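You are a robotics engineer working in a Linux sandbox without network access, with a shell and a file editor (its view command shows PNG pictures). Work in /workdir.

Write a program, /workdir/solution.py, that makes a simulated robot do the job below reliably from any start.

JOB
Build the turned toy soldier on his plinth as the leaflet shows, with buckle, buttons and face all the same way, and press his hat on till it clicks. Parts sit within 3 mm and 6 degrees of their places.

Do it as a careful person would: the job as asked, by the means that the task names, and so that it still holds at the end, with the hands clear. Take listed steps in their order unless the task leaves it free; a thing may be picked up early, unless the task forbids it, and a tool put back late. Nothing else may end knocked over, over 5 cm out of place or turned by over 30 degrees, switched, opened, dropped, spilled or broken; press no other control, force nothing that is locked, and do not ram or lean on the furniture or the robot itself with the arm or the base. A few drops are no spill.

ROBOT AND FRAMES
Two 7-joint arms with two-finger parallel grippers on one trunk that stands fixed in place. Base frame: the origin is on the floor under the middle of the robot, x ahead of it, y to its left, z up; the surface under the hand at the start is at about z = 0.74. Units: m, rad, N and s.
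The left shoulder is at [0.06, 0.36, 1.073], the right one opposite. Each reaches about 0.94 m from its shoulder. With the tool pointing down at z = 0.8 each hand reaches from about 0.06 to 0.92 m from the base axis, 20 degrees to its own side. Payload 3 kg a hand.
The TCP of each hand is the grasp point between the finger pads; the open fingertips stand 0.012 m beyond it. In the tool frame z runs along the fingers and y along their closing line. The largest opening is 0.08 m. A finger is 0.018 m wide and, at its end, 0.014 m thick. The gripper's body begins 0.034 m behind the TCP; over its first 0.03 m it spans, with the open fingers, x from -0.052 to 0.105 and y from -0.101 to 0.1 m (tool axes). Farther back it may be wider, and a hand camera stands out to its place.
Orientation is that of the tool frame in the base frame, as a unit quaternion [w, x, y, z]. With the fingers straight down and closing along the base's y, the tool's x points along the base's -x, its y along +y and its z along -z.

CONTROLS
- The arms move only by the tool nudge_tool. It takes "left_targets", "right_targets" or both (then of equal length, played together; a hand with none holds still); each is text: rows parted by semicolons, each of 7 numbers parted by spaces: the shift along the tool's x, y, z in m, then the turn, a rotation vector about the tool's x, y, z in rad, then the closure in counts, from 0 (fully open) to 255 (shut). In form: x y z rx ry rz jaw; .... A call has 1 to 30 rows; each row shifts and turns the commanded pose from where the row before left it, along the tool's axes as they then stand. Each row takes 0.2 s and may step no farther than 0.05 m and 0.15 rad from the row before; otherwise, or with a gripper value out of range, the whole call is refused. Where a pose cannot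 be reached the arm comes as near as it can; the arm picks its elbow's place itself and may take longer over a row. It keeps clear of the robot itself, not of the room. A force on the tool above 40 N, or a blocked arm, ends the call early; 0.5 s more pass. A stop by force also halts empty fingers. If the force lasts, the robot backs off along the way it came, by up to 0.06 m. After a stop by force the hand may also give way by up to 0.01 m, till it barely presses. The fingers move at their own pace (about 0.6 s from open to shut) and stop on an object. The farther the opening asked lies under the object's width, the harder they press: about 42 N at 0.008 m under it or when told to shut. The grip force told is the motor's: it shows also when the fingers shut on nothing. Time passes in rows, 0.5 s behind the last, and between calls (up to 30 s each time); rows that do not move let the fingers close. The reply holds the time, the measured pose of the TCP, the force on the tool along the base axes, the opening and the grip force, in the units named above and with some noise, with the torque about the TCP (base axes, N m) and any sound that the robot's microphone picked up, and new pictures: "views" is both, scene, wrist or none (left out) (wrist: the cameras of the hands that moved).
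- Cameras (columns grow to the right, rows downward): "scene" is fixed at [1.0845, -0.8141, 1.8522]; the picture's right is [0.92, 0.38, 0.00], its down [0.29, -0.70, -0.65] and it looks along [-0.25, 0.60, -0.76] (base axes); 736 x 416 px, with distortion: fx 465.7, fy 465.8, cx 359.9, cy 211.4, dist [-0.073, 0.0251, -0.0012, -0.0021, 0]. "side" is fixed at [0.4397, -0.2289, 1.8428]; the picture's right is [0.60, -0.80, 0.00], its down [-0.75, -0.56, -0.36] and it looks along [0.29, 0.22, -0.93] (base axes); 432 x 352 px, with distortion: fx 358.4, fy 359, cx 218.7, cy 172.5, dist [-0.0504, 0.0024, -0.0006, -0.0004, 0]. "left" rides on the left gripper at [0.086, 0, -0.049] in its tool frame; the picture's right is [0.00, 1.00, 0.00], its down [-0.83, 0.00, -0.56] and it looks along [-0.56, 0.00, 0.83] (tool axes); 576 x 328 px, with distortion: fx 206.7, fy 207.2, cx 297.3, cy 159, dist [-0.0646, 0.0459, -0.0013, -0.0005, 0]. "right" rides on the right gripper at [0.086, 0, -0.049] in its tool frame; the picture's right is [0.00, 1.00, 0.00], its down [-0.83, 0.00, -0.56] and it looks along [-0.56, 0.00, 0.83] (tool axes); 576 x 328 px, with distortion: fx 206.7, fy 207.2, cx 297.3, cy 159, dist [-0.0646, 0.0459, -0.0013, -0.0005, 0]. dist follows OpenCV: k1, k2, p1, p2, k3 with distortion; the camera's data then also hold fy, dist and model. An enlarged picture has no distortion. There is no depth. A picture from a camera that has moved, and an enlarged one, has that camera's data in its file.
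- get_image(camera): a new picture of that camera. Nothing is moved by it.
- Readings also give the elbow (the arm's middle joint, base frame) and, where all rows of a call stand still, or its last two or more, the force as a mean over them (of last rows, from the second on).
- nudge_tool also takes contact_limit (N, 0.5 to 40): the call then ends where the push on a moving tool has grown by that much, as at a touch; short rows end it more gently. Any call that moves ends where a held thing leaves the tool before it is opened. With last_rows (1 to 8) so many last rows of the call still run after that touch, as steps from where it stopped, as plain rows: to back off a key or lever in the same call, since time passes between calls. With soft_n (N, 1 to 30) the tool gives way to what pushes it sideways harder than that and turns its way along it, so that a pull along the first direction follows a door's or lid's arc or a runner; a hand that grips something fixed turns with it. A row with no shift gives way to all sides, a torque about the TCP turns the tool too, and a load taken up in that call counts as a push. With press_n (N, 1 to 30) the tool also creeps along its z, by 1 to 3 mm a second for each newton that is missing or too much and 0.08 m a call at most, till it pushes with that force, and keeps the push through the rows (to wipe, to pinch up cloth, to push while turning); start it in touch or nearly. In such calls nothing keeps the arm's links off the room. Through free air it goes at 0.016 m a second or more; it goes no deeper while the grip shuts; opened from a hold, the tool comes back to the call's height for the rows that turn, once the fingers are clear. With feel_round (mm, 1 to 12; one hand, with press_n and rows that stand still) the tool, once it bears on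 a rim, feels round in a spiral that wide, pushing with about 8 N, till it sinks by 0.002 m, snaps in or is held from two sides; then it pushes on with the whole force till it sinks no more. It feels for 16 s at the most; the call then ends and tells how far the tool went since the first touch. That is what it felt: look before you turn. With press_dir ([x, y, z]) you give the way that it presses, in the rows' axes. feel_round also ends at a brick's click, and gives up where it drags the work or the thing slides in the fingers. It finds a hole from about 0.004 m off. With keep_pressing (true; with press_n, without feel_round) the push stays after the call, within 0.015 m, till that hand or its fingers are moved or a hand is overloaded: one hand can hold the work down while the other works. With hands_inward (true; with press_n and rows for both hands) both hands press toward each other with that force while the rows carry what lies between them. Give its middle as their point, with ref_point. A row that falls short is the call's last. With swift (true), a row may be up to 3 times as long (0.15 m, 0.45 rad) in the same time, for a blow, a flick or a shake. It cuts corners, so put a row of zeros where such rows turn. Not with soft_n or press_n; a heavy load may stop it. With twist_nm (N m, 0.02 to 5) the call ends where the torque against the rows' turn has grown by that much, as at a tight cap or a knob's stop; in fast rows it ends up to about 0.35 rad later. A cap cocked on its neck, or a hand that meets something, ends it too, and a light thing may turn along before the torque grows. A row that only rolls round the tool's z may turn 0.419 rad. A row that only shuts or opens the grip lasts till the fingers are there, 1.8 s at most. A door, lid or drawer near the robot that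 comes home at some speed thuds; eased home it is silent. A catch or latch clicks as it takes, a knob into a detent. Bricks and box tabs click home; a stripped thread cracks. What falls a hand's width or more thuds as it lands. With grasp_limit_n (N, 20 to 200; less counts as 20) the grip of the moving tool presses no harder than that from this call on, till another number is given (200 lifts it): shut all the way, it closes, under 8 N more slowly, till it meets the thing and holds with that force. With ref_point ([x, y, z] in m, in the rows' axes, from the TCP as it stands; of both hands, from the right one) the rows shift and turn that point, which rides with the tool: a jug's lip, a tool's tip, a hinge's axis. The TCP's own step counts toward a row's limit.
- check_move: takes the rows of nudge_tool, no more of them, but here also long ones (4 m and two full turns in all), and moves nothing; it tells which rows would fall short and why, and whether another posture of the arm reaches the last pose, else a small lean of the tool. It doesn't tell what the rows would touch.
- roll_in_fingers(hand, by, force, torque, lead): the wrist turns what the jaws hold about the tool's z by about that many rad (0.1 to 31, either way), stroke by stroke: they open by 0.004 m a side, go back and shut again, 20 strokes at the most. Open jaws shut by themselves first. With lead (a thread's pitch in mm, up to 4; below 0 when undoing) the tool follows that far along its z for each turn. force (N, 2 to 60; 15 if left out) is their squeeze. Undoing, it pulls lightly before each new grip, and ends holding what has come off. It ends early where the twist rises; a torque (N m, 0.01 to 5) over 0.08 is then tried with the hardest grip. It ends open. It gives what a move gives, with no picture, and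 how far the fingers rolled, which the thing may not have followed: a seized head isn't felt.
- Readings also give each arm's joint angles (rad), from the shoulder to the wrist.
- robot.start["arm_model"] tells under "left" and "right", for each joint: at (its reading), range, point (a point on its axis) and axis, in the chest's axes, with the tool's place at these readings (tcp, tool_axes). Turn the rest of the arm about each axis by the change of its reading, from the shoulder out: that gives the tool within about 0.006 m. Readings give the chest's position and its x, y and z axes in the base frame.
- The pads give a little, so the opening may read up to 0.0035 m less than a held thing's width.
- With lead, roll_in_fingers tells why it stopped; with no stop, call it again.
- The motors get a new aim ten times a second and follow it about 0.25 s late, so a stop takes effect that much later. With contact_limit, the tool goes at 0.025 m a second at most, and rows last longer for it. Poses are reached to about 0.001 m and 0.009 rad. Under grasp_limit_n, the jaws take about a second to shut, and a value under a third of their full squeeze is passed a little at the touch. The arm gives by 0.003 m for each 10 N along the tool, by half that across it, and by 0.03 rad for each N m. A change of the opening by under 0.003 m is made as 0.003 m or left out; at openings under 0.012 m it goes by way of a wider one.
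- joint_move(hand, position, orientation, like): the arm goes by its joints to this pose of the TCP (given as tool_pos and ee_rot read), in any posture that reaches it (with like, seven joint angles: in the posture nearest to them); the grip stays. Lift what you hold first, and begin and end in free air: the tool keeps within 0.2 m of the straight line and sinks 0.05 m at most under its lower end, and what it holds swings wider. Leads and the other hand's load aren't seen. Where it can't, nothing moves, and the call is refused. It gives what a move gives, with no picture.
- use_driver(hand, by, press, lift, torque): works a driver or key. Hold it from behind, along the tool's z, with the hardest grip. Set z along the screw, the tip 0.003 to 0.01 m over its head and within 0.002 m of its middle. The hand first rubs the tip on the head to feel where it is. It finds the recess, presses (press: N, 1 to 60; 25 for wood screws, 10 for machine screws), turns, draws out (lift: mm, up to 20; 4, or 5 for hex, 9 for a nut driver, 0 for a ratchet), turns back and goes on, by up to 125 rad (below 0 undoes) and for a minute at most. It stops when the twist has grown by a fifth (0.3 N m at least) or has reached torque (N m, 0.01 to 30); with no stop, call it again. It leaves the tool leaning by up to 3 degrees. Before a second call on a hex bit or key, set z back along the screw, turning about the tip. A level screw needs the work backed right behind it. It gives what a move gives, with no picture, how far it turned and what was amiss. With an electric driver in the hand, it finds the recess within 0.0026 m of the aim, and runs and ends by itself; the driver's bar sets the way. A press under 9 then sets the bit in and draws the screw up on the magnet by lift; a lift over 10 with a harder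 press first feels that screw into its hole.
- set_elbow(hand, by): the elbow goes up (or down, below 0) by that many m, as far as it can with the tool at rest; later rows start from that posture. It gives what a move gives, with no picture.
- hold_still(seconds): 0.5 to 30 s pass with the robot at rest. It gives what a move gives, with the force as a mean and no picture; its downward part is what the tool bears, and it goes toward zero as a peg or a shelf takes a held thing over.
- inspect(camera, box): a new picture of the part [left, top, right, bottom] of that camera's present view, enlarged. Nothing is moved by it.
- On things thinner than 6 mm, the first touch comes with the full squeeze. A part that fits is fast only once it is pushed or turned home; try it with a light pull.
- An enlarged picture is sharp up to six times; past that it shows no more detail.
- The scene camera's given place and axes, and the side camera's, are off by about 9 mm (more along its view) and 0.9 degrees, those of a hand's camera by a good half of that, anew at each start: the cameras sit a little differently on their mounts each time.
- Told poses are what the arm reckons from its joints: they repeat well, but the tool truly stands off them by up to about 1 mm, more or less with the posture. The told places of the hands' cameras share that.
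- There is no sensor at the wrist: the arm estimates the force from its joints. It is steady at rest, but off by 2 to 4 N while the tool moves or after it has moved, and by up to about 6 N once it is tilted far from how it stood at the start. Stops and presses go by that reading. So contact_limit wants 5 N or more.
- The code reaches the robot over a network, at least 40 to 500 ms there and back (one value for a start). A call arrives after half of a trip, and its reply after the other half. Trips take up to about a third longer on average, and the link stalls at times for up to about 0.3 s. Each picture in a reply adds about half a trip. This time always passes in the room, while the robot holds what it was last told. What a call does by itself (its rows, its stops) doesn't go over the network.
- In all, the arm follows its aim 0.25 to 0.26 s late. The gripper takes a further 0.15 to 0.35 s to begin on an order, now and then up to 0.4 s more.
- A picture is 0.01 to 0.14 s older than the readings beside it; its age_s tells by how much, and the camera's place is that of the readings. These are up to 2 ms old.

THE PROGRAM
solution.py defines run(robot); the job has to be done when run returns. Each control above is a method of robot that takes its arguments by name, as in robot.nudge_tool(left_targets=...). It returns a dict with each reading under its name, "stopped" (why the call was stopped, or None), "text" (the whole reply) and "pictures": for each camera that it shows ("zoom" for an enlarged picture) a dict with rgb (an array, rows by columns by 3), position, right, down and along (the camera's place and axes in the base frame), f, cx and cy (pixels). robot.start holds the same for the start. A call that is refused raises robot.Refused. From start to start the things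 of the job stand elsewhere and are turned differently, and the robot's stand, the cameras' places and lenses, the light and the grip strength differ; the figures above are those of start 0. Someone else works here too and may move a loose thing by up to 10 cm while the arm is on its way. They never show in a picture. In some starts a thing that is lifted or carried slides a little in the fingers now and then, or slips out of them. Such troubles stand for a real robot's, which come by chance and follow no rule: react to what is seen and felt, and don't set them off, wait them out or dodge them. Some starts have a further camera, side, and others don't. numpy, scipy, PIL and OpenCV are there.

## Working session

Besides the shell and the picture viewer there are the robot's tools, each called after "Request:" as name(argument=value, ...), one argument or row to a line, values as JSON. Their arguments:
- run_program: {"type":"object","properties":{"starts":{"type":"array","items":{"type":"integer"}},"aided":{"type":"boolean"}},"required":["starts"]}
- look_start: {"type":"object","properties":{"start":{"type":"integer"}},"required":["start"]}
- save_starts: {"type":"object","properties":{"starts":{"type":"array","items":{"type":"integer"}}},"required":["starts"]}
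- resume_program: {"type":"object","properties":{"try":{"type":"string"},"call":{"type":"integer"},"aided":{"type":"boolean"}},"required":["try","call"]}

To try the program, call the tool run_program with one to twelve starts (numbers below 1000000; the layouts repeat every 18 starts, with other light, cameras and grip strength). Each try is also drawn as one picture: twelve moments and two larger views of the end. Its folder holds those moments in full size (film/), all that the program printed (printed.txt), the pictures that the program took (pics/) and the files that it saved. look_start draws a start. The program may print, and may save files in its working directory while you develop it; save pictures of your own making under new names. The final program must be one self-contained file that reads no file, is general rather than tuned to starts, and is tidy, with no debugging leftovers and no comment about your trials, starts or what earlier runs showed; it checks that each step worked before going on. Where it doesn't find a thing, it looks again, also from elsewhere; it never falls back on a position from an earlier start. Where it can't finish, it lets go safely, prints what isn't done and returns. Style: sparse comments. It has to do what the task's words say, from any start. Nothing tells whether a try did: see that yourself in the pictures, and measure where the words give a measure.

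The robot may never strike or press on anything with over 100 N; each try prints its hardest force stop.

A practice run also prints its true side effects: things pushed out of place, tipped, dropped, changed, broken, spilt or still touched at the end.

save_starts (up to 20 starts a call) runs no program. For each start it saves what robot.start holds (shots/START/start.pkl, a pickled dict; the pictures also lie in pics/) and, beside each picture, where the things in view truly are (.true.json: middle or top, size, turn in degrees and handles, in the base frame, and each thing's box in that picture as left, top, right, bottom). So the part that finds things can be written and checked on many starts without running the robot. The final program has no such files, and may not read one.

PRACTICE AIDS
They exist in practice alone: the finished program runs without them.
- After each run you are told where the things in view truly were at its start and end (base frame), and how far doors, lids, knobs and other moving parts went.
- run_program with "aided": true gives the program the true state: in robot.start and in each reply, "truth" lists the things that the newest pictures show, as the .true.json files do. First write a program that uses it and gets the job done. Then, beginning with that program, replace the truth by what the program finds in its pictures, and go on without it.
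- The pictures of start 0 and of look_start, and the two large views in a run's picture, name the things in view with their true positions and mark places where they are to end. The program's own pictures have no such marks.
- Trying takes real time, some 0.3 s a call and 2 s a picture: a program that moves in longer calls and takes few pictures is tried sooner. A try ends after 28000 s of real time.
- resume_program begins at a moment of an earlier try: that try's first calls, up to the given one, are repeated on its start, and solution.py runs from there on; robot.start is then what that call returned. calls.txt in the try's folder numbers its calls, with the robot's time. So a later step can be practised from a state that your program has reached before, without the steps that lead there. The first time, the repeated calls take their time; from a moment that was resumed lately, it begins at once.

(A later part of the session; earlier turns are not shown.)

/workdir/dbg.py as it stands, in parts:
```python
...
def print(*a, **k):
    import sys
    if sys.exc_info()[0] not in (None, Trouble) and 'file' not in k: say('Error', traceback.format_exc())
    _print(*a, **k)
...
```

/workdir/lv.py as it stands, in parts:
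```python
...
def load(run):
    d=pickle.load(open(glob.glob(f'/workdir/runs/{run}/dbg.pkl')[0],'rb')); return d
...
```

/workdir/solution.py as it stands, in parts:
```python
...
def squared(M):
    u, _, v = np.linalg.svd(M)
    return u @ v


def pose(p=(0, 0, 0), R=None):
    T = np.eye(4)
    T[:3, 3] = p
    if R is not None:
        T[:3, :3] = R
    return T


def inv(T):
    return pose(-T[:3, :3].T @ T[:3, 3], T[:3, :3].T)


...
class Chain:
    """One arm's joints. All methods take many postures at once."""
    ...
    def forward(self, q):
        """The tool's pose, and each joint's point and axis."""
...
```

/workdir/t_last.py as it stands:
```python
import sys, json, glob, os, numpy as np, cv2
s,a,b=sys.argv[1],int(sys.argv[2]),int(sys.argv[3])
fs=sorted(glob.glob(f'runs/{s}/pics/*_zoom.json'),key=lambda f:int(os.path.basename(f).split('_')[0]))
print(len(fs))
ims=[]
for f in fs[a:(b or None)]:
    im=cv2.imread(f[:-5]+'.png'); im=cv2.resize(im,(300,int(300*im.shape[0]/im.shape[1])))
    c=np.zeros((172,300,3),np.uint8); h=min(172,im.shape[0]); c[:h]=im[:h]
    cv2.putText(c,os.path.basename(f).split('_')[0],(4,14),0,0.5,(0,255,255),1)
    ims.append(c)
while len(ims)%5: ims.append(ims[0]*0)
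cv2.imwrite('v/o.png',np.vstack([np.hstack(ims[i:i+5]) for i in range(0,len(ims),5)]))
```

```bash
cd /workdir && cat src/f_hand.py
```

```text
# ---------------------------------------------------------------- one arm, its hand and its camera

class Trouble(Exception):
    """A step did not work out and may be tried anew."""


def shortest_way(postures, tolls, clear):
    """The shortest chain of clear ways from the first posture to the second, or None."""
    length, checked = np.abs(postures[:, None] - postures).max(-1) + tolls + tolls[:, None], set()
    for _ in range(400):
        cost, onward = dijkstra(length, indices=1, return_predecessors=True)
        if np.isinf(cost[0]):
            break
        way = [0]
        while way[-1] != 1:
            way.append(onward[way[-1]])
        for a, b in sorted(set(zip(way, way[1:])) - checked):
            if not clear(postures[a], postures[b]):
                length[a, b] = length[b, a] = np.inf
                break
            checked.add((a, b))
        else:
            return postures[way[1:]]
    return None


class Hand:
    def __init__(self, robot, name, room):
        self.robot, self.name, self.room = robot, name, room
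        start = robot.start
        self.chain = Chain(start["arm_model"][name], pose(start["chest position"], np.array(start["chest axes"]).T))
        self.side = 1 if name == "left" else -1
        self.lens = start["pictures"][name]
        self.mount, self.wood, self.offset = MOUNT, None, np.zeros(3)
        self.jaw, self.opening, self.load, self.held, self.snapped = 0, WIDEST, None, 0.0, False
        self.partner, self.refused = np.zeros((0, 4)), []
        self.differences = np.diag([0.15, 0.15, 0.5, 0.5, 0.5, 0, 0])
        self.rng = np.random.default_rng(0)
        self.note(start)
        self.aim = self.tcp

    def note(self, reply):
        w, x, y, z = reply[self.name + "_ee_rot"]
        self.told = pose(reply[self.name + "_tool_pos"], Rotation.from_quat([x, y, z, w]).as_matrix())
        self.q = np.array(reply[self.name + "_joint angles"])
        self.width = reply[self.name + "_width"]
        self.settled, self.parked = False, False
        self.snapped |= bool(re.search(r"heard:.*(snap|click)", reply["text"]))
        if self.load and "left the tool" in (reply["stopped"] or ""):
            self.load = None
            raise Trouble("the part has slipped out of the fingers")
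        return reply["stopped"]

    @property
    def tcp(self):
        """The tool's pose as the camera's readings have it."""
        return shifted(self.told, self.offset)

    # ---- straight moves

    def glide(self, *goals, step=0.02, **options):
        """Moves straight through the goals; returns why it was stopped, if it was."""
        rows, at = [], self.aim
        for goal in goals:
            turn = rotvec(at[:3, :3].T @ goal[:3, :3])
            shift = goal[:3, 3] - at[:3, 3]
            n = max(1, int(np.ceil(max(np.linalg.norm(shift) / step, np.linalg.norm(turn) / 0.08))))
            for _ in range(n):
                rows.append(np.r_[at[:3, :3].T @ shift / n, turn / n])
                at = at @ pose(rows[-1][:3], rot(rows[-1][3:]))
        for k in range(0, len(rows), 30):
            text = "; ".join(" ".join(f"{v:.6f}" for v in row) + f" {self.jaw}" for row in rows[k:k + 30])
            stopped = self.note(self.robot.nudge_tool(**{self.name + "_targets": text}, **options))
            if stopped:
                self.aim = self.tcp
                return stopped
        self.aim = at
        return None

    def move(self, *goals, **options):
        stopped = self.glide(*goals, **options)
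        if stopped:
            raise Trouble(stopped)

    def home_in(self, goal, point=np.zeros(3)):
        """Moves on till the point of the tool truly stands where the goal has it."""
        self.move(goal, step=0.008)
        for _ in range(3):
            miss = apply(goal, point) - apply(self.tcp, point)
            if np.linalg.norm(miss) < 0.6 * MM or np.linalg.norm(miss) > 0.005:
                break
            self.move(shifted(self.aim, 0.7 * miss))

    def open_to(self, width, **options):
        before, self.jaw = self.jaw, int(np.clip(round(255 * (1 - width / WIDEST)), 0, 255))
        if self.jaw != before:
            self.glide(self.aim, **options)

    def back_off(self):
        self.move(backed(self.aim, 0.012), step=0.003)
        self.move(backed(self.aim, 0.038), step=0.01)

    def withdraw(self):
        """Backs out of a tight place after a mishap, and finds out whether the load is still there."""
        self.settled = False
        self.settle()
        self.aim = self.tcp
        if self.width < 0.6 * self.held:
            self.load = None
        if not self.load and self.width < self.opening:
            self.open_to(self.opening)
        for _ in range(3):
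            if not self.free(self.q[None])[0]:
                self.glide(shifted(self.aim, 0.03 * UP) if self.load else backed(self.aim, 0.025), step=0.004)

    def settle(self):
        if not self.settled:
            self.note(self.robot.hold_still(seconds=0.5))
            self.settled = True

    # ---- moves by the joints

    def postures(self, targets, tries=10, travel=0.15):
        """The best clear posture for each target, and its cost (infinite if there is none)."""
        chain, n = self.chain, len(targets)
        seeds = np.tile(self.q, (n, tries, 1))
        seeds[:, 1:] = self.rng.uniform((-0.9, 0, -1.2, 1.0, -2.6, 0, -3.4), (0.9, 1, 1.2, 2.2, 2.6, 1.3, 1.8),
                                        (n, tries - 1, 7))
        seeds[:, 1:4, :6] = (0.3, 0.6, 0.0, 1.6, 0.0, 0.8)
        seeds[:, 1:4, 6] = (0.5, -1.3, -3.0)
        q, reached = chain.solve(np.repeat(targets, tries, 0), seeds.reshape(-1, 7))
        cost = np.full(len(q), np.inf)
        if reached.any():
            cost[reached] = self.posture_cost(q[reached]) + travel * np.abs(q[reached] - self.q).max(1)
        q, cost = q.reshape(n, tries, 7), cost.reshape(n, tries)
        best = cost.argmin(1)
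        return q[np.arange(n), best], cost[np.arange(n), best]

    def arm_gap(self, q):
        """How far the arm's links stay from the room, the parked arm and refused postures; and the tool's poses."""
        balls, T = arm_balls(self.chain, q)
        gap = (self.room.gap(balls[:, :-3, :3], far=0.15) - balls[:, :-3, 3]).min(1)
        apart = np.linalg.norm(balls[:, :, None, :3] - self.partner[:, :3], axis=-1) - balls[:, :, None, 3] - self.partner[:, 3]
        for posture in self.refused:
            gap = np.minimum(gap, 0.04 * np.abs(q - posture).max(1))
        return np.minimum(gap, apart.min((1, 2), initial=1.0)), T

    def posture_cost(self, q):
        gap = self.arm_gap(q)[0]
        room = np.minimum(q - self.chain.low, self.chain.high - q)
        cost = (np.maximum(0.35 - room, 0) ** 2).sum(1) * 12 + 3 * np.maximum(0.95 - q[:, 3], 0) ** 2
        cost += 0.25 * q[:, 2] ** 2 + 0.05 * q[:, 4] ** 2 + 20 * np.maximum(0.05 - gap, 0)
        return np.where(gap > 0.008, cost, np.inf)

    def body(self, dense=True):
        points = [PALM_POINTS[dense], finger_points(self.width, dense)]
        if self.load:
            points.append(apply(self.load.T, self.load.shape.spots[::5 if dense else 30, :3]))
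        return np.concatenate(points)

    def way_clear(self, a, b, wary=False):
        """Whether the way between two postures is clear, or at least no tighter than near its ends.

        A wary way also keeps the load well over the table."""
        travelled = np.linspace(0, np.abs(b - a).max(), int(np.abs(b - a).max() / 0.04) + 2)
        arm, T = self.arm_gap(np.linspace(a, b, len(travelled)))
        inside = within(self.room.top, T[:, :3, 3]) if wary else np.zeros(1)
        if inside.min() < min(inside[0], inside[-1], 0.1) - 0.015:
            return False
        for dense in (False, True):
            gap = np.minimum(arm + 0.01, self.room.gap(spread(T, self.body(dense))).min(1))
            wanted = np.minimum(gap[0] + 0.05 * travelled, gap[-1] + 0.05 * travelled[::-1]) - 0.002
            if (gap < np.minimum(wanted, 0.022) - (0 if dense else 0.02)).any():
                return False
        return True

    def waypoints(self, ends):
        """Free postures above both ends of a way and between them, and some scattered about those."""
        frames, raised = self.chain.forward(ends)[0], []
        for rise, back, T in itertools.product((0.04, 0.08, 0.14, 0.2, 0.28), (0.0, 0.5, 1.0), frames):
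            raised.append(shifted(T, rise * (UP + back * unit((self.chain.shoulder - T[:3, 3]) * [1, 1, 0]))))
        q, reached = self.chain.solve(np.array(raised), np.tile(ends, (15, 1)))
        between = np.tile(np.linspace(*ends, 6)[1:-1], (4, 1))
        frames = self.chain.forward(between)[0]
        line = np.linspace(*self.chain.forward(ends)[0][:, :3, 3], 6)[1:-1]
        frames[:, :3, 3] = np.concatenate([line + rise * UP for rise in (0.03, 0.08, 0.14, 0.22)])
        between, found = self.chain.solve(frames, between)
        scattered = np.linspace(*ends, 60)[self.rng.permutation(60)] + self.rng.normal((0, -0.3, 0, 0, 0, 0, 0), 0.25, (60, 7))
        q = np.r_[q[reached], between[found], np.clip(scattered, self.chain.low + 0.15, self.chain.high - 0.15)]
        x, _, z = self.chain.forward(q)[0][:, :3, 3].T
        return q[self.free(q, 0.008) & (q[:, 3] > ELBOW_STRAIGHTEST) & (x > 0.25) & (z > TABLE)][:55]

    def route(self, goal):
        """Postures to pass through on a clear way to the goal posture."""
        if self.way_clear(self.q, goal, bool(self.load)):
            return [goal]
        ends = np.array([self.q, goal])
        for wary in (True, False, False)[not self.load:]:
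            stops = np.r_[ends, self.waypoints(ends)]
            places = self.chain.forward(stops)[0][:, :3, 3]
            rise = np.maximum(places[:, 2] - places[:2, 2].max(), 0)
            inside = within(self.room.top, places) if wary else np.zeros(len(stops))
            good = (rise < 0.32) & (inside > min(*inside[:2], 0.1) - 0.015)
            way = shortest_way(stops[good], 0.15 + 4 * rise[good], partial(self.way_clear, wary=wary))
            if way is not None:
                return way
        raise Trouble(f"no clear way for the {self.name} arm")

    def free(self, q, spare=0.0):
        arm, T = self.arm_gap(q)
        return (arm > 0.01) & (self.room.gap(spread(T, self.body())).min(1) > 0.012 + spare)

    def swing_to(self, goal, frame=None):
        """Goes by the joints, in halves where the way is long, bowed or refused; tells whether it got there."""
        frames = self.chain.forward(np.linspace(self.q, goal, 9))[0]
        way, span = frames[:, :3, 3], np.abs(goal - self.q).max()
        bow = np.linalg.norm(way - np.linspace(way[0], way[-1], 9), axis=1).max()
        if span < 1.6 and bow < 0.1 and way[:, 2].min() > way[::8, 2].min() - 0.03:
            aim = frames[-1] if frame is None else frame
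            x, y, z, w = Rotation.from_matrix(aim[:3, :3]).as_quat().tolist()
            try:
                stopped = self.note(self.robot.joint_move(hand=self.name, position=(aim[:3, 3] - self.offset).tolist(),
                                                          orientation=[w, x, y, z], like=goal.tolist()))
            except self.robot.Refused:
                if span < 0.5:
                    self.refused.append(goal)
                    return False
            else:
                self.aim = self.tcp if stopped else aim
                if stopped:
                    raise Trouble(stopped)
                return frame is not None or np.abs(goal - self.q).max() < 0.2
        return self.swing_to((self.q + goal) / 2) and self.swing_to(goal, frame)

    def travel(self, target, near=None):
        for _ in range(5):
            q, reached = (None, [False]) if near is None else self.chain.solve(target[None], near[None], margin=0.02)
            if not reached[0] or any(np.abs(q - posture).max() < 0.1 for posture in self.refused):
                q, cost = self.postures(target[None], 24)
                if np.isinf(cost[0]):
                    break
            *stops, goal = self.route(q[0])
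            if all(self.swing_to(stop) for stop in stops) and self.swing_to(goal, target):
                return
        raise Trouble(f"out of the {self.name} arm's reach")

    def park(self):
        if not self.parked:
            self.travel(pose((0.37, 0.34 * self.side, 1.07), DOWN))
            self.parked = True

    # ---- pictures

    def pixel(self, point):
        """Where a point lies in the camera's whole picture, and how far off it is."""
        x, y, z = apply(inv(self.tcp @ self.mount), point)
        r2 = min((x * x + y * y) / z ** 2, 1.5)
        gain = (1 + self.lens["dist"][0] * r2 + self.lens["dist"][1] * r2 ** 2) * self.lens["f"] / z
        return np.array([self.lens["cx"] + gain * x, self.lens["cy"] + gain * y]), z

    def snap(self, point, radius, skip=()):
        """An enlarged picture of the ball of that radius round the point."""
        self.settle()
        centre, depth = self.pixel(point)
        size = np.array(self.lens["rgb"].shape[1::-1]) - 1
        half = size / 2 / np.clip(size[1] / 2 / (self.lens["f"] * radius / max(depth, 0.02)), 1, 6)
        centre = np.clip(centre, half, size - half)
        return self.picture([*(centre - half), *(centre + half)], skip)

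    def tool_behind(self, camera):
        """The tool's pose from the camera's told pose, which may be set forward along its view.

        The two readings differ by one step fixed in the room and one fixed in the camera; all pictures so far tell them apart."""
        tool = camera @ inv(MOUNT)
        self.differences = np.r_[self.differences, np.c_[np.eye(3), camera[:3, :3], tool[:3, 3] - self.told[:3, 3]]]
        forward = np.linalg.lstsq(self.differences[:, :6], self.differences[:, 6], rcond=None)[0][5]
        return shifted(tool, -forward * camera[:3, 2])

    def picture(self, window=None, skip=()):
        self.settle()
        window = window or [0, 0, *(np.array(self.lens["rgb"].shape[1::-1]) - 1)]
        shot = self.robot.inspect(camera=self.name, box=[int(round(v)) for v in window])["pictures"]["zoom"]
        tool = self.tool_behind(pose(shot["position"], squared(np.c_[shot["right"], shot["down"], shot["along"]])))
        self.aim = shifted(self.aim, tool[:3, 3] - self.tcp[:3, 3])
        self.offset = tool[:3, 3] - self.told[:3, 3]
        blockers = [(fingers_shape(round(self.width / MM)), tool)] + self.room.blockers(skip)
        if self.load and self.load not in skip:
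            blockers.append((self.load.shape, tool @ self.load.T))
        return View(shot["rgb"], shot["f"], (shot["cx"], shot["cy"]), tool @ self.mount, blockers, self.wood, tool)

    def viewpoint(self, point, distance, yaw, lean):
        """The tool's pose for a look at the point along a line that leans from the vertical."""
        R = rot_z(yaw) @ rot_y(CAMERA_PITCH - lean) @ DOWN
        sight = rot_z(yaw) @ [np.sin(lean), 0, -np.cos(lean)]
        return pose(point - distance * sight - R @ self.mount[:3, 3], R)

    def look_at(self, thing, earlier, leans=(12, 35, 52), front=False, skip=()):
        """Goes where the thing, or its front, shows well and from a new side, and takes a picture of it."""
        point, size = thing.middle, thing.shape.size
        tools = np.array([self.viewpoint(point, distance + size, yaw * DEG, lean * DEG) for distance in (0.135, 0.19)
                          for lean in leans for yaw in range(0, 360, 30)])
        eyes = (tools @ self.mount)[:, :3, 3]
        q, cost = self.postures(tools, 5)
        cost += 8 * np.linalg.norm(eyes - point, axis=1) + 2 * abs(unit(eyes - point)[:, 2] - 0.78)
        cost += 3 * (1 + unit(eyes - point) @ thing.T[:3, 1]) * front
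        if earlier:
            apart = np.arccos(np.clip(unit(eyes - point) @ unit(np.array([v.camera[:3, 3] for v in earlier]) - point).T, -1, 1))
            cost += 3 * np.maximum(1.1 - apart.min(1), 0)
        probes = apply(thing.T, thing.shape.corners[::len(thing.shape.corners) // 20])
        for k in np.argsort(cost)[:20]:
            covered = [hidden(probes, eyes[k], shape, T, 0.0) for shape, T in self.room.blockers([thing])]
            cost[k] += 4 * np.any(covered, axis=0).mean() - 100 if self.free(q[k][None])[0] else np.inf
        if cost.min() > 0:
            raise Trouble(f"no place to look at the {thing.kind} from")
        self.travel(tools[cost.argmin()], q[cost.argmin()])
        return self.snap(point, size + 0.012, [thing, *skip])
```

```bash
cd /workdir && cat > /tmp/t.py <<'EOF'
import sys, pickle; sys.path.insert(0,'/workdir')
import solution as S, numpy as np
from scipy.optimize import minimize
st=pickle.load(open('shots/1/start.pkl','rb'))
ch=S.Chain(st['arm_model']['left'],S.pose(st['chest position'],np.array(st['chest axes']).T))
print(ch.shoulder, ch.low, ch.high)
rng=np.random.default_rng(0)
for z in (0.78,0.765,0.75):
  for yv in (0.256,):
    best=None
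    for _ in range(30):
        q0=rng.uniform(ch.low,ch.high)
        def f(q):
            T=ch.forward(q[None])[0][0]; return -T[0,3]+300*((T[1,3]-yv)**2+(T[2,3]-z)**2)
        r=minimize(f,q0,bounds=list(zip(ch.low,ch.high)))
        if best is None or r.fun<best.fun: best=r
    T=ch.forward(best.x[None])[0][0]; print(z,T[:3,3].round(3),T[:3,2].round(2),best.x.round(2))
EOF
python3 /tmp/t.py; grep -n "" runs/053_start181/calls.txt | awk '{print $2,$4}' | sed -n 330,420p | tr '\n' ';'
```

```text
[0.060172 0.359988 1.0729  ] [-2.86234 -1.72788 -2.86234  0.10472 -2.86234 -0.57596 -3.64774] [2.86234 1.72788 2.86234 3.03687 2.86234 3.12414 2.07694]
0.78 [0.952 0.256 0.781] [ 0.81  0.17 -0.56] [ 0.29  1.69 -0.71  0.47  0.    0.19 -3.17]
0.765 [0.947 0.256 0.766] [ 0.73 -0.17 -0.66] [ 0.06  1.65  0.2   0.47 -0.    0.19 -1.61]
0.75 [0.942 0.256 0.751] [ 0.72 -0.21 -0.66] [0.04 1.68 0.3  0.47 0.   0.19 0.65]
486.2 inspect;488.1 nudge_tool;489.8 nudge_tool;491.0 nudge_tool;493.1 joint_move;495.4 joint_move;497.0 nudge_tool;499.3 nudge_tool;500.4 nudge_tool;502.0 nudge_tool;503.4 nudge_tool;504.7 nudge_tool;505.8 joint_move;506.9 hold_still;507.1 inspect;511.8 joint_move;514.4 joint_move;515.5 hold_still;515.7 inspect;521.0 joint_move;523.1 joint_move;525.3 joint_move;527.4 joint_move;528.5 hold_still;528.7 inspect;537.4 nudge_tool;538.9 joint_move;540.0 hold_still;540.1 inspect;542.1 nudge_tool;543.0 nudge_tool;544.6 nudge_tool;546.2 nudge_tool;547.4 hold_still;547.5 inspect;549.5 nudge_tool;551.2 nudge_tool;552.4 nudge_tool;553.6 hold_still;553.7 inspect;558.0 joint_move;559.4 joint_move;561.1 nudge_tool;562.2 hold_still;562.4 inspect;564.3 nudge_tool;565.4 hold_still;565.5 inspect;569.6 nudge_tool;570.7 hold_still;570.9 inspect;572.3 nudge_tool;574.6 nudge_tool;576.6 nudge_tool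;577.8 hold_still;577.9 inspect;579.5 nudge_tool;580.9 nudge_tool;582.4 nudge_tool;583.6 nudge_tool;585.4 joint_move;586.5 hold_still;586.7 inspect;586.9 inspect;590.4 joint_move;591.5 hold_still;591.6 inspect;600.1 joint_move;602.2 joint_move;603.4 hold_still;603.6 inspect;634.8 hold_still;637.7 joint_move;638.8 hold_still;638.9 inspect;639.1 inspect;640.4 joint_move;641.6 hold_still;641.7 inspect;641.9 inspect;642.1 inspect;642.3 inspect;645.8 joint_move;648.2 joint_move;650.5 joint_move;651.6 hold_still;651.8 inspect;652.0 inspect;653.3 joint_move;654.5 hold_still;654.6 inspect;
```

```bash
cd /workdir && cat > t_pose.py <<'EOF'
import sys, json, glob, os, numpy as np
import solution as S
s,a,b=sys.argv[1],int(sys.argv[2]),int(sys.argv[3])
fs=sorted(glob.glob(f'runs/{s}/pics/*_zoom.json'),key=lambda f:int(os.path.basename(f).split('_')[0]))
last=None
for i,f in list(enumerate(fs))[a:(b or None)]:
    j=json.load(open(f)); T=S.pose(j['position'],S.squared(np.c_[j['right'],j['down'],j['along']]))@S.inv(S.MOUNT)
    if T[2,3]<float(sys.argv[4]): print(i,os.path.basename(f).split('_')[0],T[:3,3].round(3),'z',T[:3,2].round(2),'y',T[:3,1].round(2))
EOF
python3 t_pose.py 053_start183 0 0 0.785; for r in runs/05[012]_start165 runs/04[89]_start147; do [ -d $r ] && { echo $r; cat $r/printed.txt; python3 t_pose.py $(basename $r) 0 0 0.785 | awk '$4<0' | head -12; }; done
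```

```text
25 077 [0.601 0.31  0.778] z [ 0.17  0.05 -0.98] y [ 0.27 -0.96 -0.  ]
36 136 [0.577 0.392 0.761] z [ 0.35 -0.01 -0.94] y [0.15 0.99 0.04]
49 199 [0.845 0.258 0.768] z [ 0.05  0.16 -0.99] y [ 0.94 -0.34 -0.  ]
60 250 [0.862 0.416 0.758] z [ 0.23  0.3  -0.93] y [-0.95  0.25 -0.16]
71 301 [0.592 0.101 0.753] z [ 0.  0. -1.] y [-0.84  0.54  0.  ]
72 306 [0.592 0.101 0.782] z [ 0.  0. -1.] y [-0.84  0.54  0.  ]
83 358 [0.743 0.397 0.762] z [-0.  0. -1.] y [ 0.08 -1.   -0.  ]
95 414 [0.789 0.164 0.781] z [-0.  0. -1.] y [-0.3  -0.95 -0.  ]
106 468 [0.799 0.333 0.772] z [-0. -0. -1.] y [ 0.97 -0.25 -0.  ]
119 521 [ 0.9   -0.19   0.759] z [ 0.48 -0.32 -0.82] y [-0.43 -0.9   0.1 ]
137 574 [ 0.909 -0.193  0.76 ] z [ 0.65 -0.29 -0.7 ] y [-0.28 -0.95  0.13]
153 622 [ 0.911 -0.189  0.758] z [ 0.52 -0.23 -0.82] y [-0.28 -0.96  0.08]
159 653 [ 0.867 -0.304  0.767] z [ 0.15 -0.06 -0.99] y [-0.11  0.99 -0.08]
163 682 [ 0.622 -0.242  0.768] z [ 0.41  0.1  -0.9 ] y [ 0.17 -0.98 -0.03]
174 736 [ 0.608 -0.59   0.76 ] z [-0.24  0.08 -0.97] y [ 0.37  0.93 -0.01]
186 788 [ 0.569 -0.361  0.762] z [ 0.32  0.09 -0.94] y [ 0.26 -0.96  0.  ]
204 847 [ 0.608 -0.595  0.763] z [-0.58  0.29 -0.76] y [ 0.54  0.84 -0.08]
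215 898 [ 0.654 -0.403  0.766] z [-0.  0. -1.] y [-0.85 -0.52  0.  ]
228 950 [ 0.832 -0.44   0.782] z [-0.  0. -1.] y [0.33 0.95 0.  ]
243 1009 [ 0.739 -0.332  0.766] z [ 0.11  0.04 -0.99] y [ 0.65 -0.76  0.04]
runs/050_start165
Looking again: the belt has moved
```

```bash
cd /workdir && python3 t_last.py 053_start183 114 169; python3 t_pose.py 050_start165 0 0 0.785 | sed -n 8,16p; grep -n "" runs/053_start183/calls.txt | sed -n 505,660p | awk '{print $2,$4}' | tr '\n' ';' | cut -c1-2500
```

```text
251
111 458 [0.788 0.163 0.781] z [-0.  0. -1.] y [-0.31 -0.95 -0.  ]
122 513 [0.797 0.333 0.771] z [-0.  0. -1.] y [ 1.    0.01 -0.  ]
135 563 [ 0.903 -0.195  0.76 ] z [ 0.36  0.05 -0.93] y [ 0.34 -0.94  0.08]
139 596 [ 0.637 -0.252  0.768] z [ 0.42  0.09 -0.9 ] y [ 0.24 -0.97  0.02]
152 646 [ 0.872 -0.293  0.767] z [ 0.19 -0.06 -0.98] y [-0.08  0.99 -0.07]
156 674 [ 0.64  -0.25   0.768] z [-0.24 -0.04 -0.97] y [-0.24  0.97  0.02]
168 727 [ 0.572 -0.362  0.763] z [ 0.32  0.12 -0.94] y [ 0.35 -0.94 -0.  ]
179 775 [ 0.664 -0.394  0.767] z [-0.  0. -1.] y [-0.73 -0.68  0.  ]
192 828 [ 0.843 -0.427  0.782] z [ 0.  0. -1.] y [0.75 0.67 0.  ]
891.5 hold_still;891.8 inspect;893.1 inspect;896.2 joint_move;898.8 joint_move;900.1 hold_still;900.4 inspect;902.2 inspect;914.4 nudge_tool;916.1 joint_move;917.4 hold_still;917.7 inspect;920.3 nudge_tool;921.3 nudge_tool;922.3 nudge_tool;924.1 nudge_tool;926.0 nudge_tool;927.4 hold_still;927.6 inspect;929.3 nudge_tool;930.6 hold_still;932.4 nudge_tool;934.6 nudge_tool;936.8 nudge_tool;939.0 nudge_tool;941.7 joint_move;944.2 joint_move;945.5 hold_still;945.8 inspect;946.2 inspect;948.7 joint_move;950.0 hold_still;950.3 inspect;950.7 inspect;951.1 inspect;951.5 inspect;954.7 joint_move;957.4 joint_move;958.7 hold_still;959.0 inspect;959.4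 inspect;961.4 joint_move;962.7 hold_still;963.0 inspect;963.4 inspect;963.8 inspect;964.3 inspect;982.1 joint_move;985.1 joint_move;987.6 joint_move;988.9 hold_still;989.2 inspect;993.5 joint_move;996.6 joint_move;997.9 hold_still;998.1 inspect;1008.7 nudge_tool;1010.7 joint_move;1012.0 hold_still;1012.3 inspect;1014.8 nudge_tool;1015.8 nudge_tool;1017.6 nudge_tool;1019.7 nudge_tool;1021.0 hold_still;1021.3 inspect;1023.1 nudge_tool;1024.8 nudge_tool;1026.2 nudge_tool;1029.0 joint_move;1031.8 joint_move;1033.6 nudge_tool;1036.0 nudge_tool;1037.6 nudge_tool;1039.4 nudge_tool;1041.0 nudge_tool;1042.4 nudge_tool;1044.8 joint_move;1046.1 hold_still;1046.4 inspect;1047.8 inspect;1050.5 joint_move;1052.9 joint_move;1054.2 hold_still;1054.5 inspect;1056.2 inspect;1088.8 joint_move;1090.0 hold_still;1090.3 inspect;1092.6 nudge_tool;1093.5 nudge_tool;1095.3 nudge_tool;1097.1 nudge_tool;1098.4 hold_still;1098.7 inspect;1100.7 nudge_tool;1102.5 nudge_tool;1103.9 nudge_tool;1105.5 joint_move;1108.4 joint_move;1110.2 nudge_tool;1112.6 nudge_tool;1114.0 nudge_tool;1115.8 nudge_tool;1117.4 nudge_tool;1118.9 joint_move;1120.2 hold_still;1120.5 inspect;1124.3 joint_move;1127.0 joint_move;1128.3 hold_still;1128.6 inspect;1133.5 nudge_tool;1135.8 joint_move;1137.8 joint_move;1139.1 hold_still;1139.4 inspect;1141.8 nudge_tool;1142.8 nudge_tool;1143.8 nudge_tool;1145.6 nudge_tool;1147.6 nudge_tool;1148.8 hold_still;1149.1 inspect;1150.8 nudge_tool;1152.6 nudge_tool;1154.0 nudge_tool;1155.3 hold_still;1155.6 inspect;1161.8 joint_move;1163.5 joint_move;1165.7 nudge_tool;1167.0 hold_still;1167.2 inspect;1169.3 nudge_tool;1170.7 hold_still;1170.9 inspect;1174.1 nudge_tool;1175.3 hold_still;1175.6 inspect;1176.9 nudge_tool;1177.8 nudge_tool;1178.8 nudge_tool;1179.8 nudge_tool;1182.2 nudge_tool;1187.2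 nudge_tool;1188.5 hold_still;1188.8 inspect;119
```

View /workdir/v/o.png

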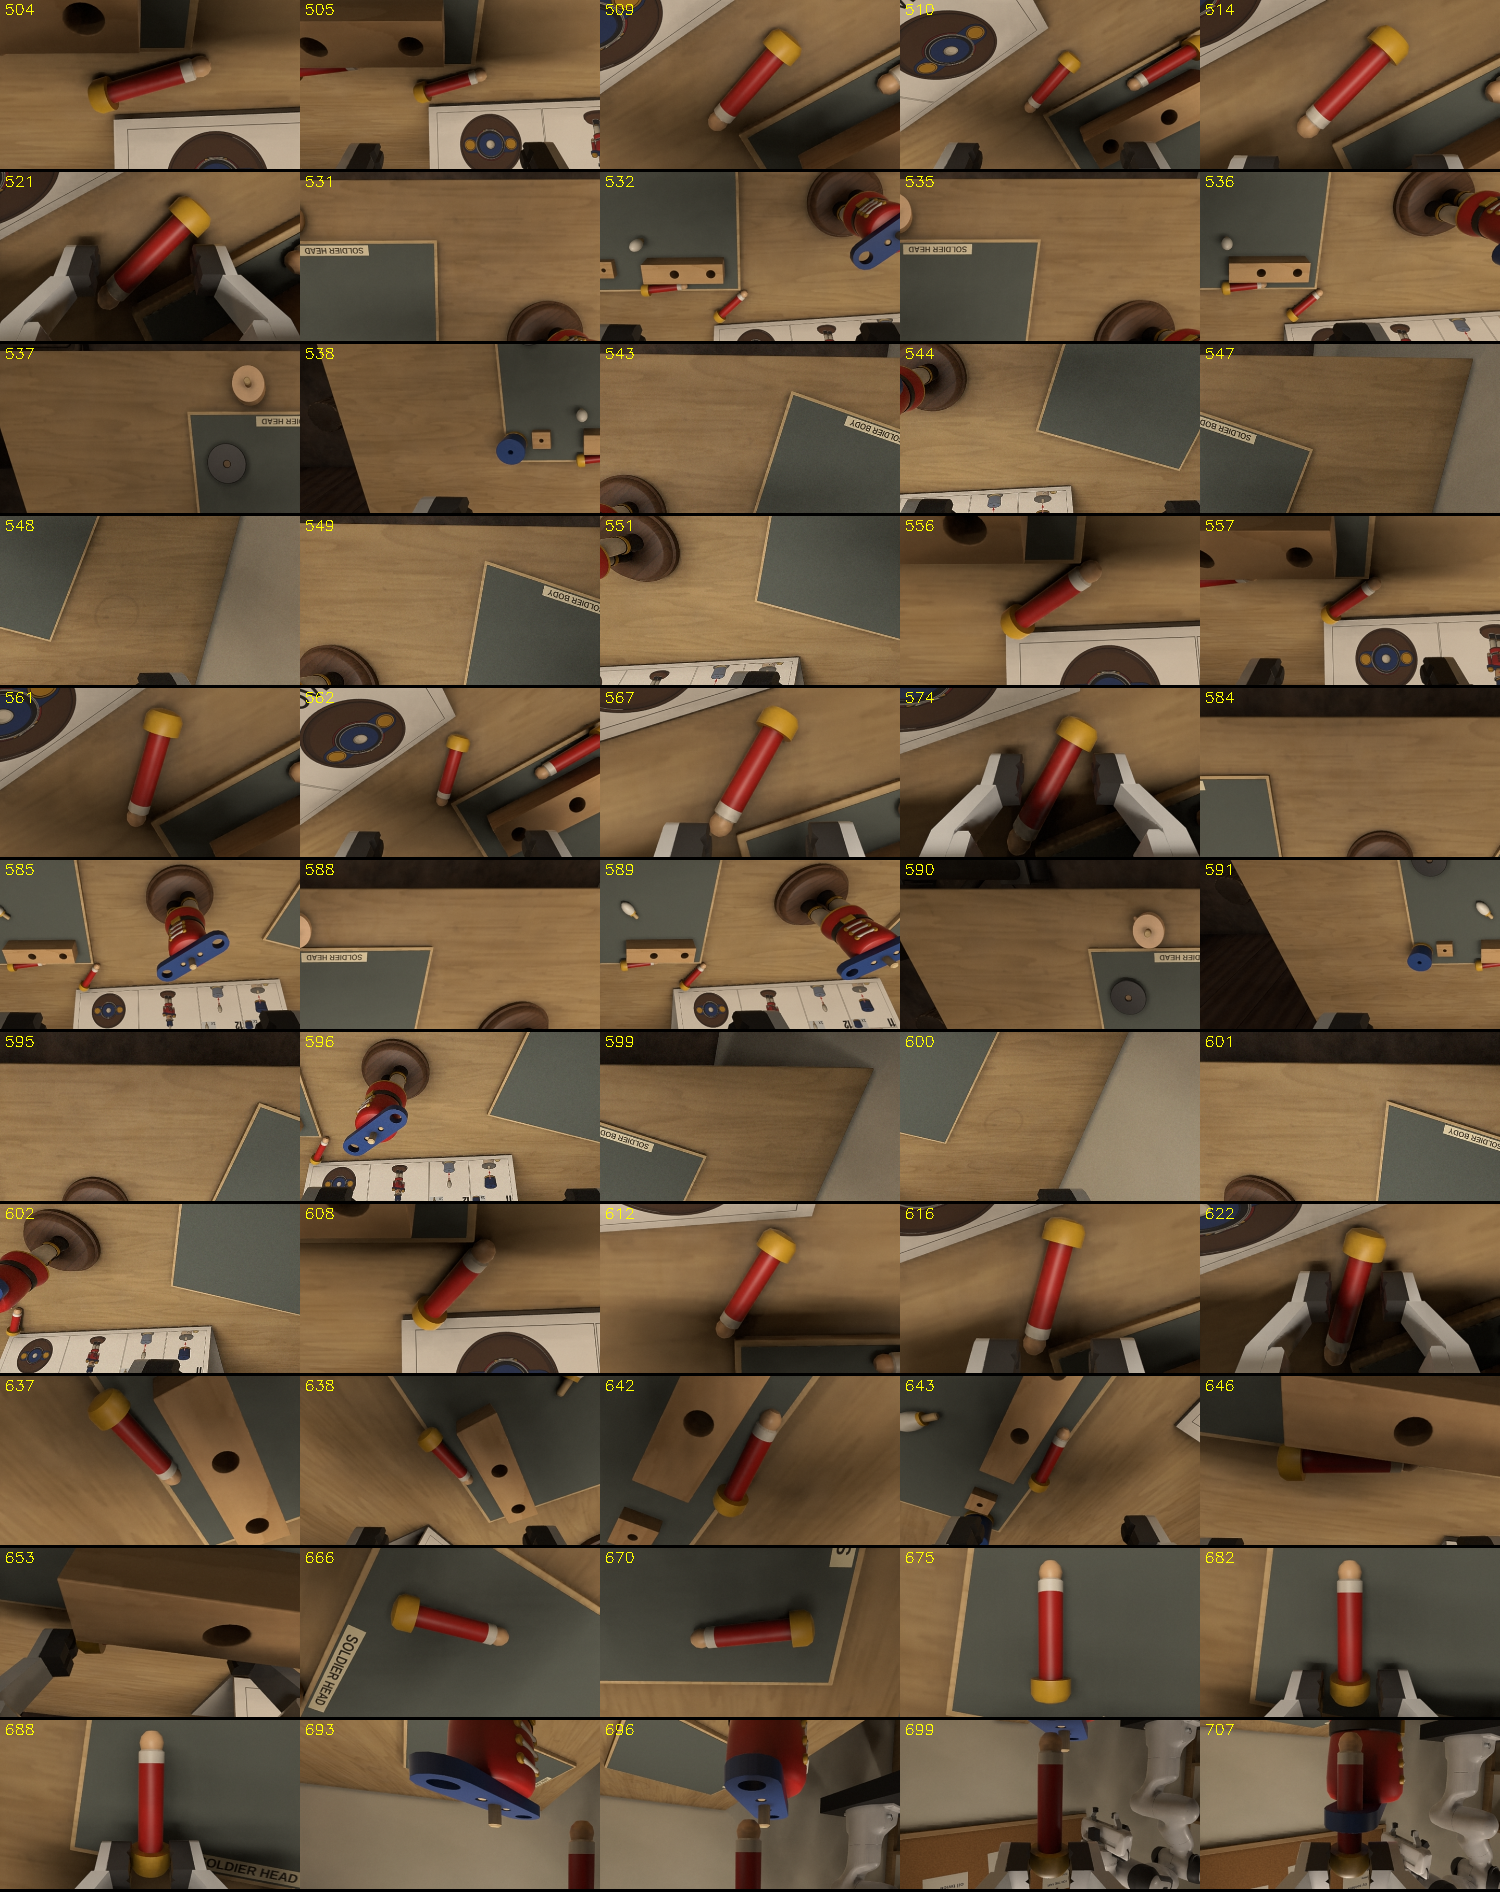

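```bash
cd /workdir && python3 - <<'EOF'
import json, glob, os, numpy as np, cv2
import solution as S
s='053_start186'
fs=sorted(glob.glob(f'runs/{s}/pics/*_zoom.json'),key=lambda f:int(os.path.basename(f).split('_')[0]))
ims=[]
for i,f in enumerate(fs[22:190]):
    j=json.load(open(f)); T=S.pose(j['position'],S.squared(np.c_[j['right'],j['down'],j['along']]))
    if T[2,3]>1.08: continue
    im=cv2.imread(f[:-5]+'.png'); im=cv2.resize(im,(250,int(250*im.shape[0]/im.shape[1])))
    c=np.zeros((144,250,3),np.uint8); h=min(144,im.shape[0]); c[:h]=im[:h]
    cv2.putText(c,os.path.basename(f).split('_')[0],(4,14),0,0.5,(0,255,255),1)
    ims.append(c)
ims=ims[:66]
while len(ims)%6: ims.append(ims[0]*0)
cv2.imwrite('v/o.png',np.vstack([np.hstack(ims[i:i+6]) for i in range(0,len(ims),6)]))
EOF
python3 t_pose.py 053_start186 0 0 0.785 | head -14
```

```text
25 076 [0.562 0.147 0.758] z [ 0.34 -0.02 -0.94] y [-0.06  1.   -0.04]
106 307 [0.644 0.356 0.765] z [-0.42  0.49 -0.76] y [ 0.77  0.64 -0.02]
117 363 [0.855 0.243 0.767] z [ 0.15  0.08 -0.99] y [-0.45  0.89  0.  ]
128 414 [0.772 0.278 0.767] z [-0.  0. -1.] y [-0.86  0.51  0.  ]
139 462 [0.648 0.082 0.76 ] z [-0.  0. -1.] y [-0.5   0.87  0.  ]
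214 698 [0.744 0.363 0.753] z [ 0.1   0.14 -0.99] y [ 0.81 -0.58  0.  ]
215 703 [0.743 0.363 0.783] z [ 0.1   0.14 -0.98] y [ 0.81 -0.59  0.  ]
226 755 [0.859 0.058 0.775] z [ 0.4  -0.09 -0.91] y [0.59 0.79 0.18]
237 802 [0.868 0.344 0.768] z [ 0.11 -0.41 -0.9 ] y [ 0.83  0.54 -0.15]
252 857 [ 0.77  -0.231  0.77 ] z [-0.15  0.01 -0.99] y [ 0.85  0.5  -0.13]
265 915 [ 0.864 -0.216  0.77 ] z [ 0.26 -0.08 -0.96] y [-0.97 -0.05 -0.26]
277 971 [ 0.683 -0.314  0.774] z [ 0.44 -0.24 -0.87] y [ 0.48  0.88 -0.  ]
288 1018 [ 0.683 -0.437  0.767] z [ 0. -0. -1.] y [-0.73 -0.69 -0.  ]
299 1065 [ 0.754 -0.395  0.782] z [-0.  0. -1.] y [0.73 0.68 0.  ]
```

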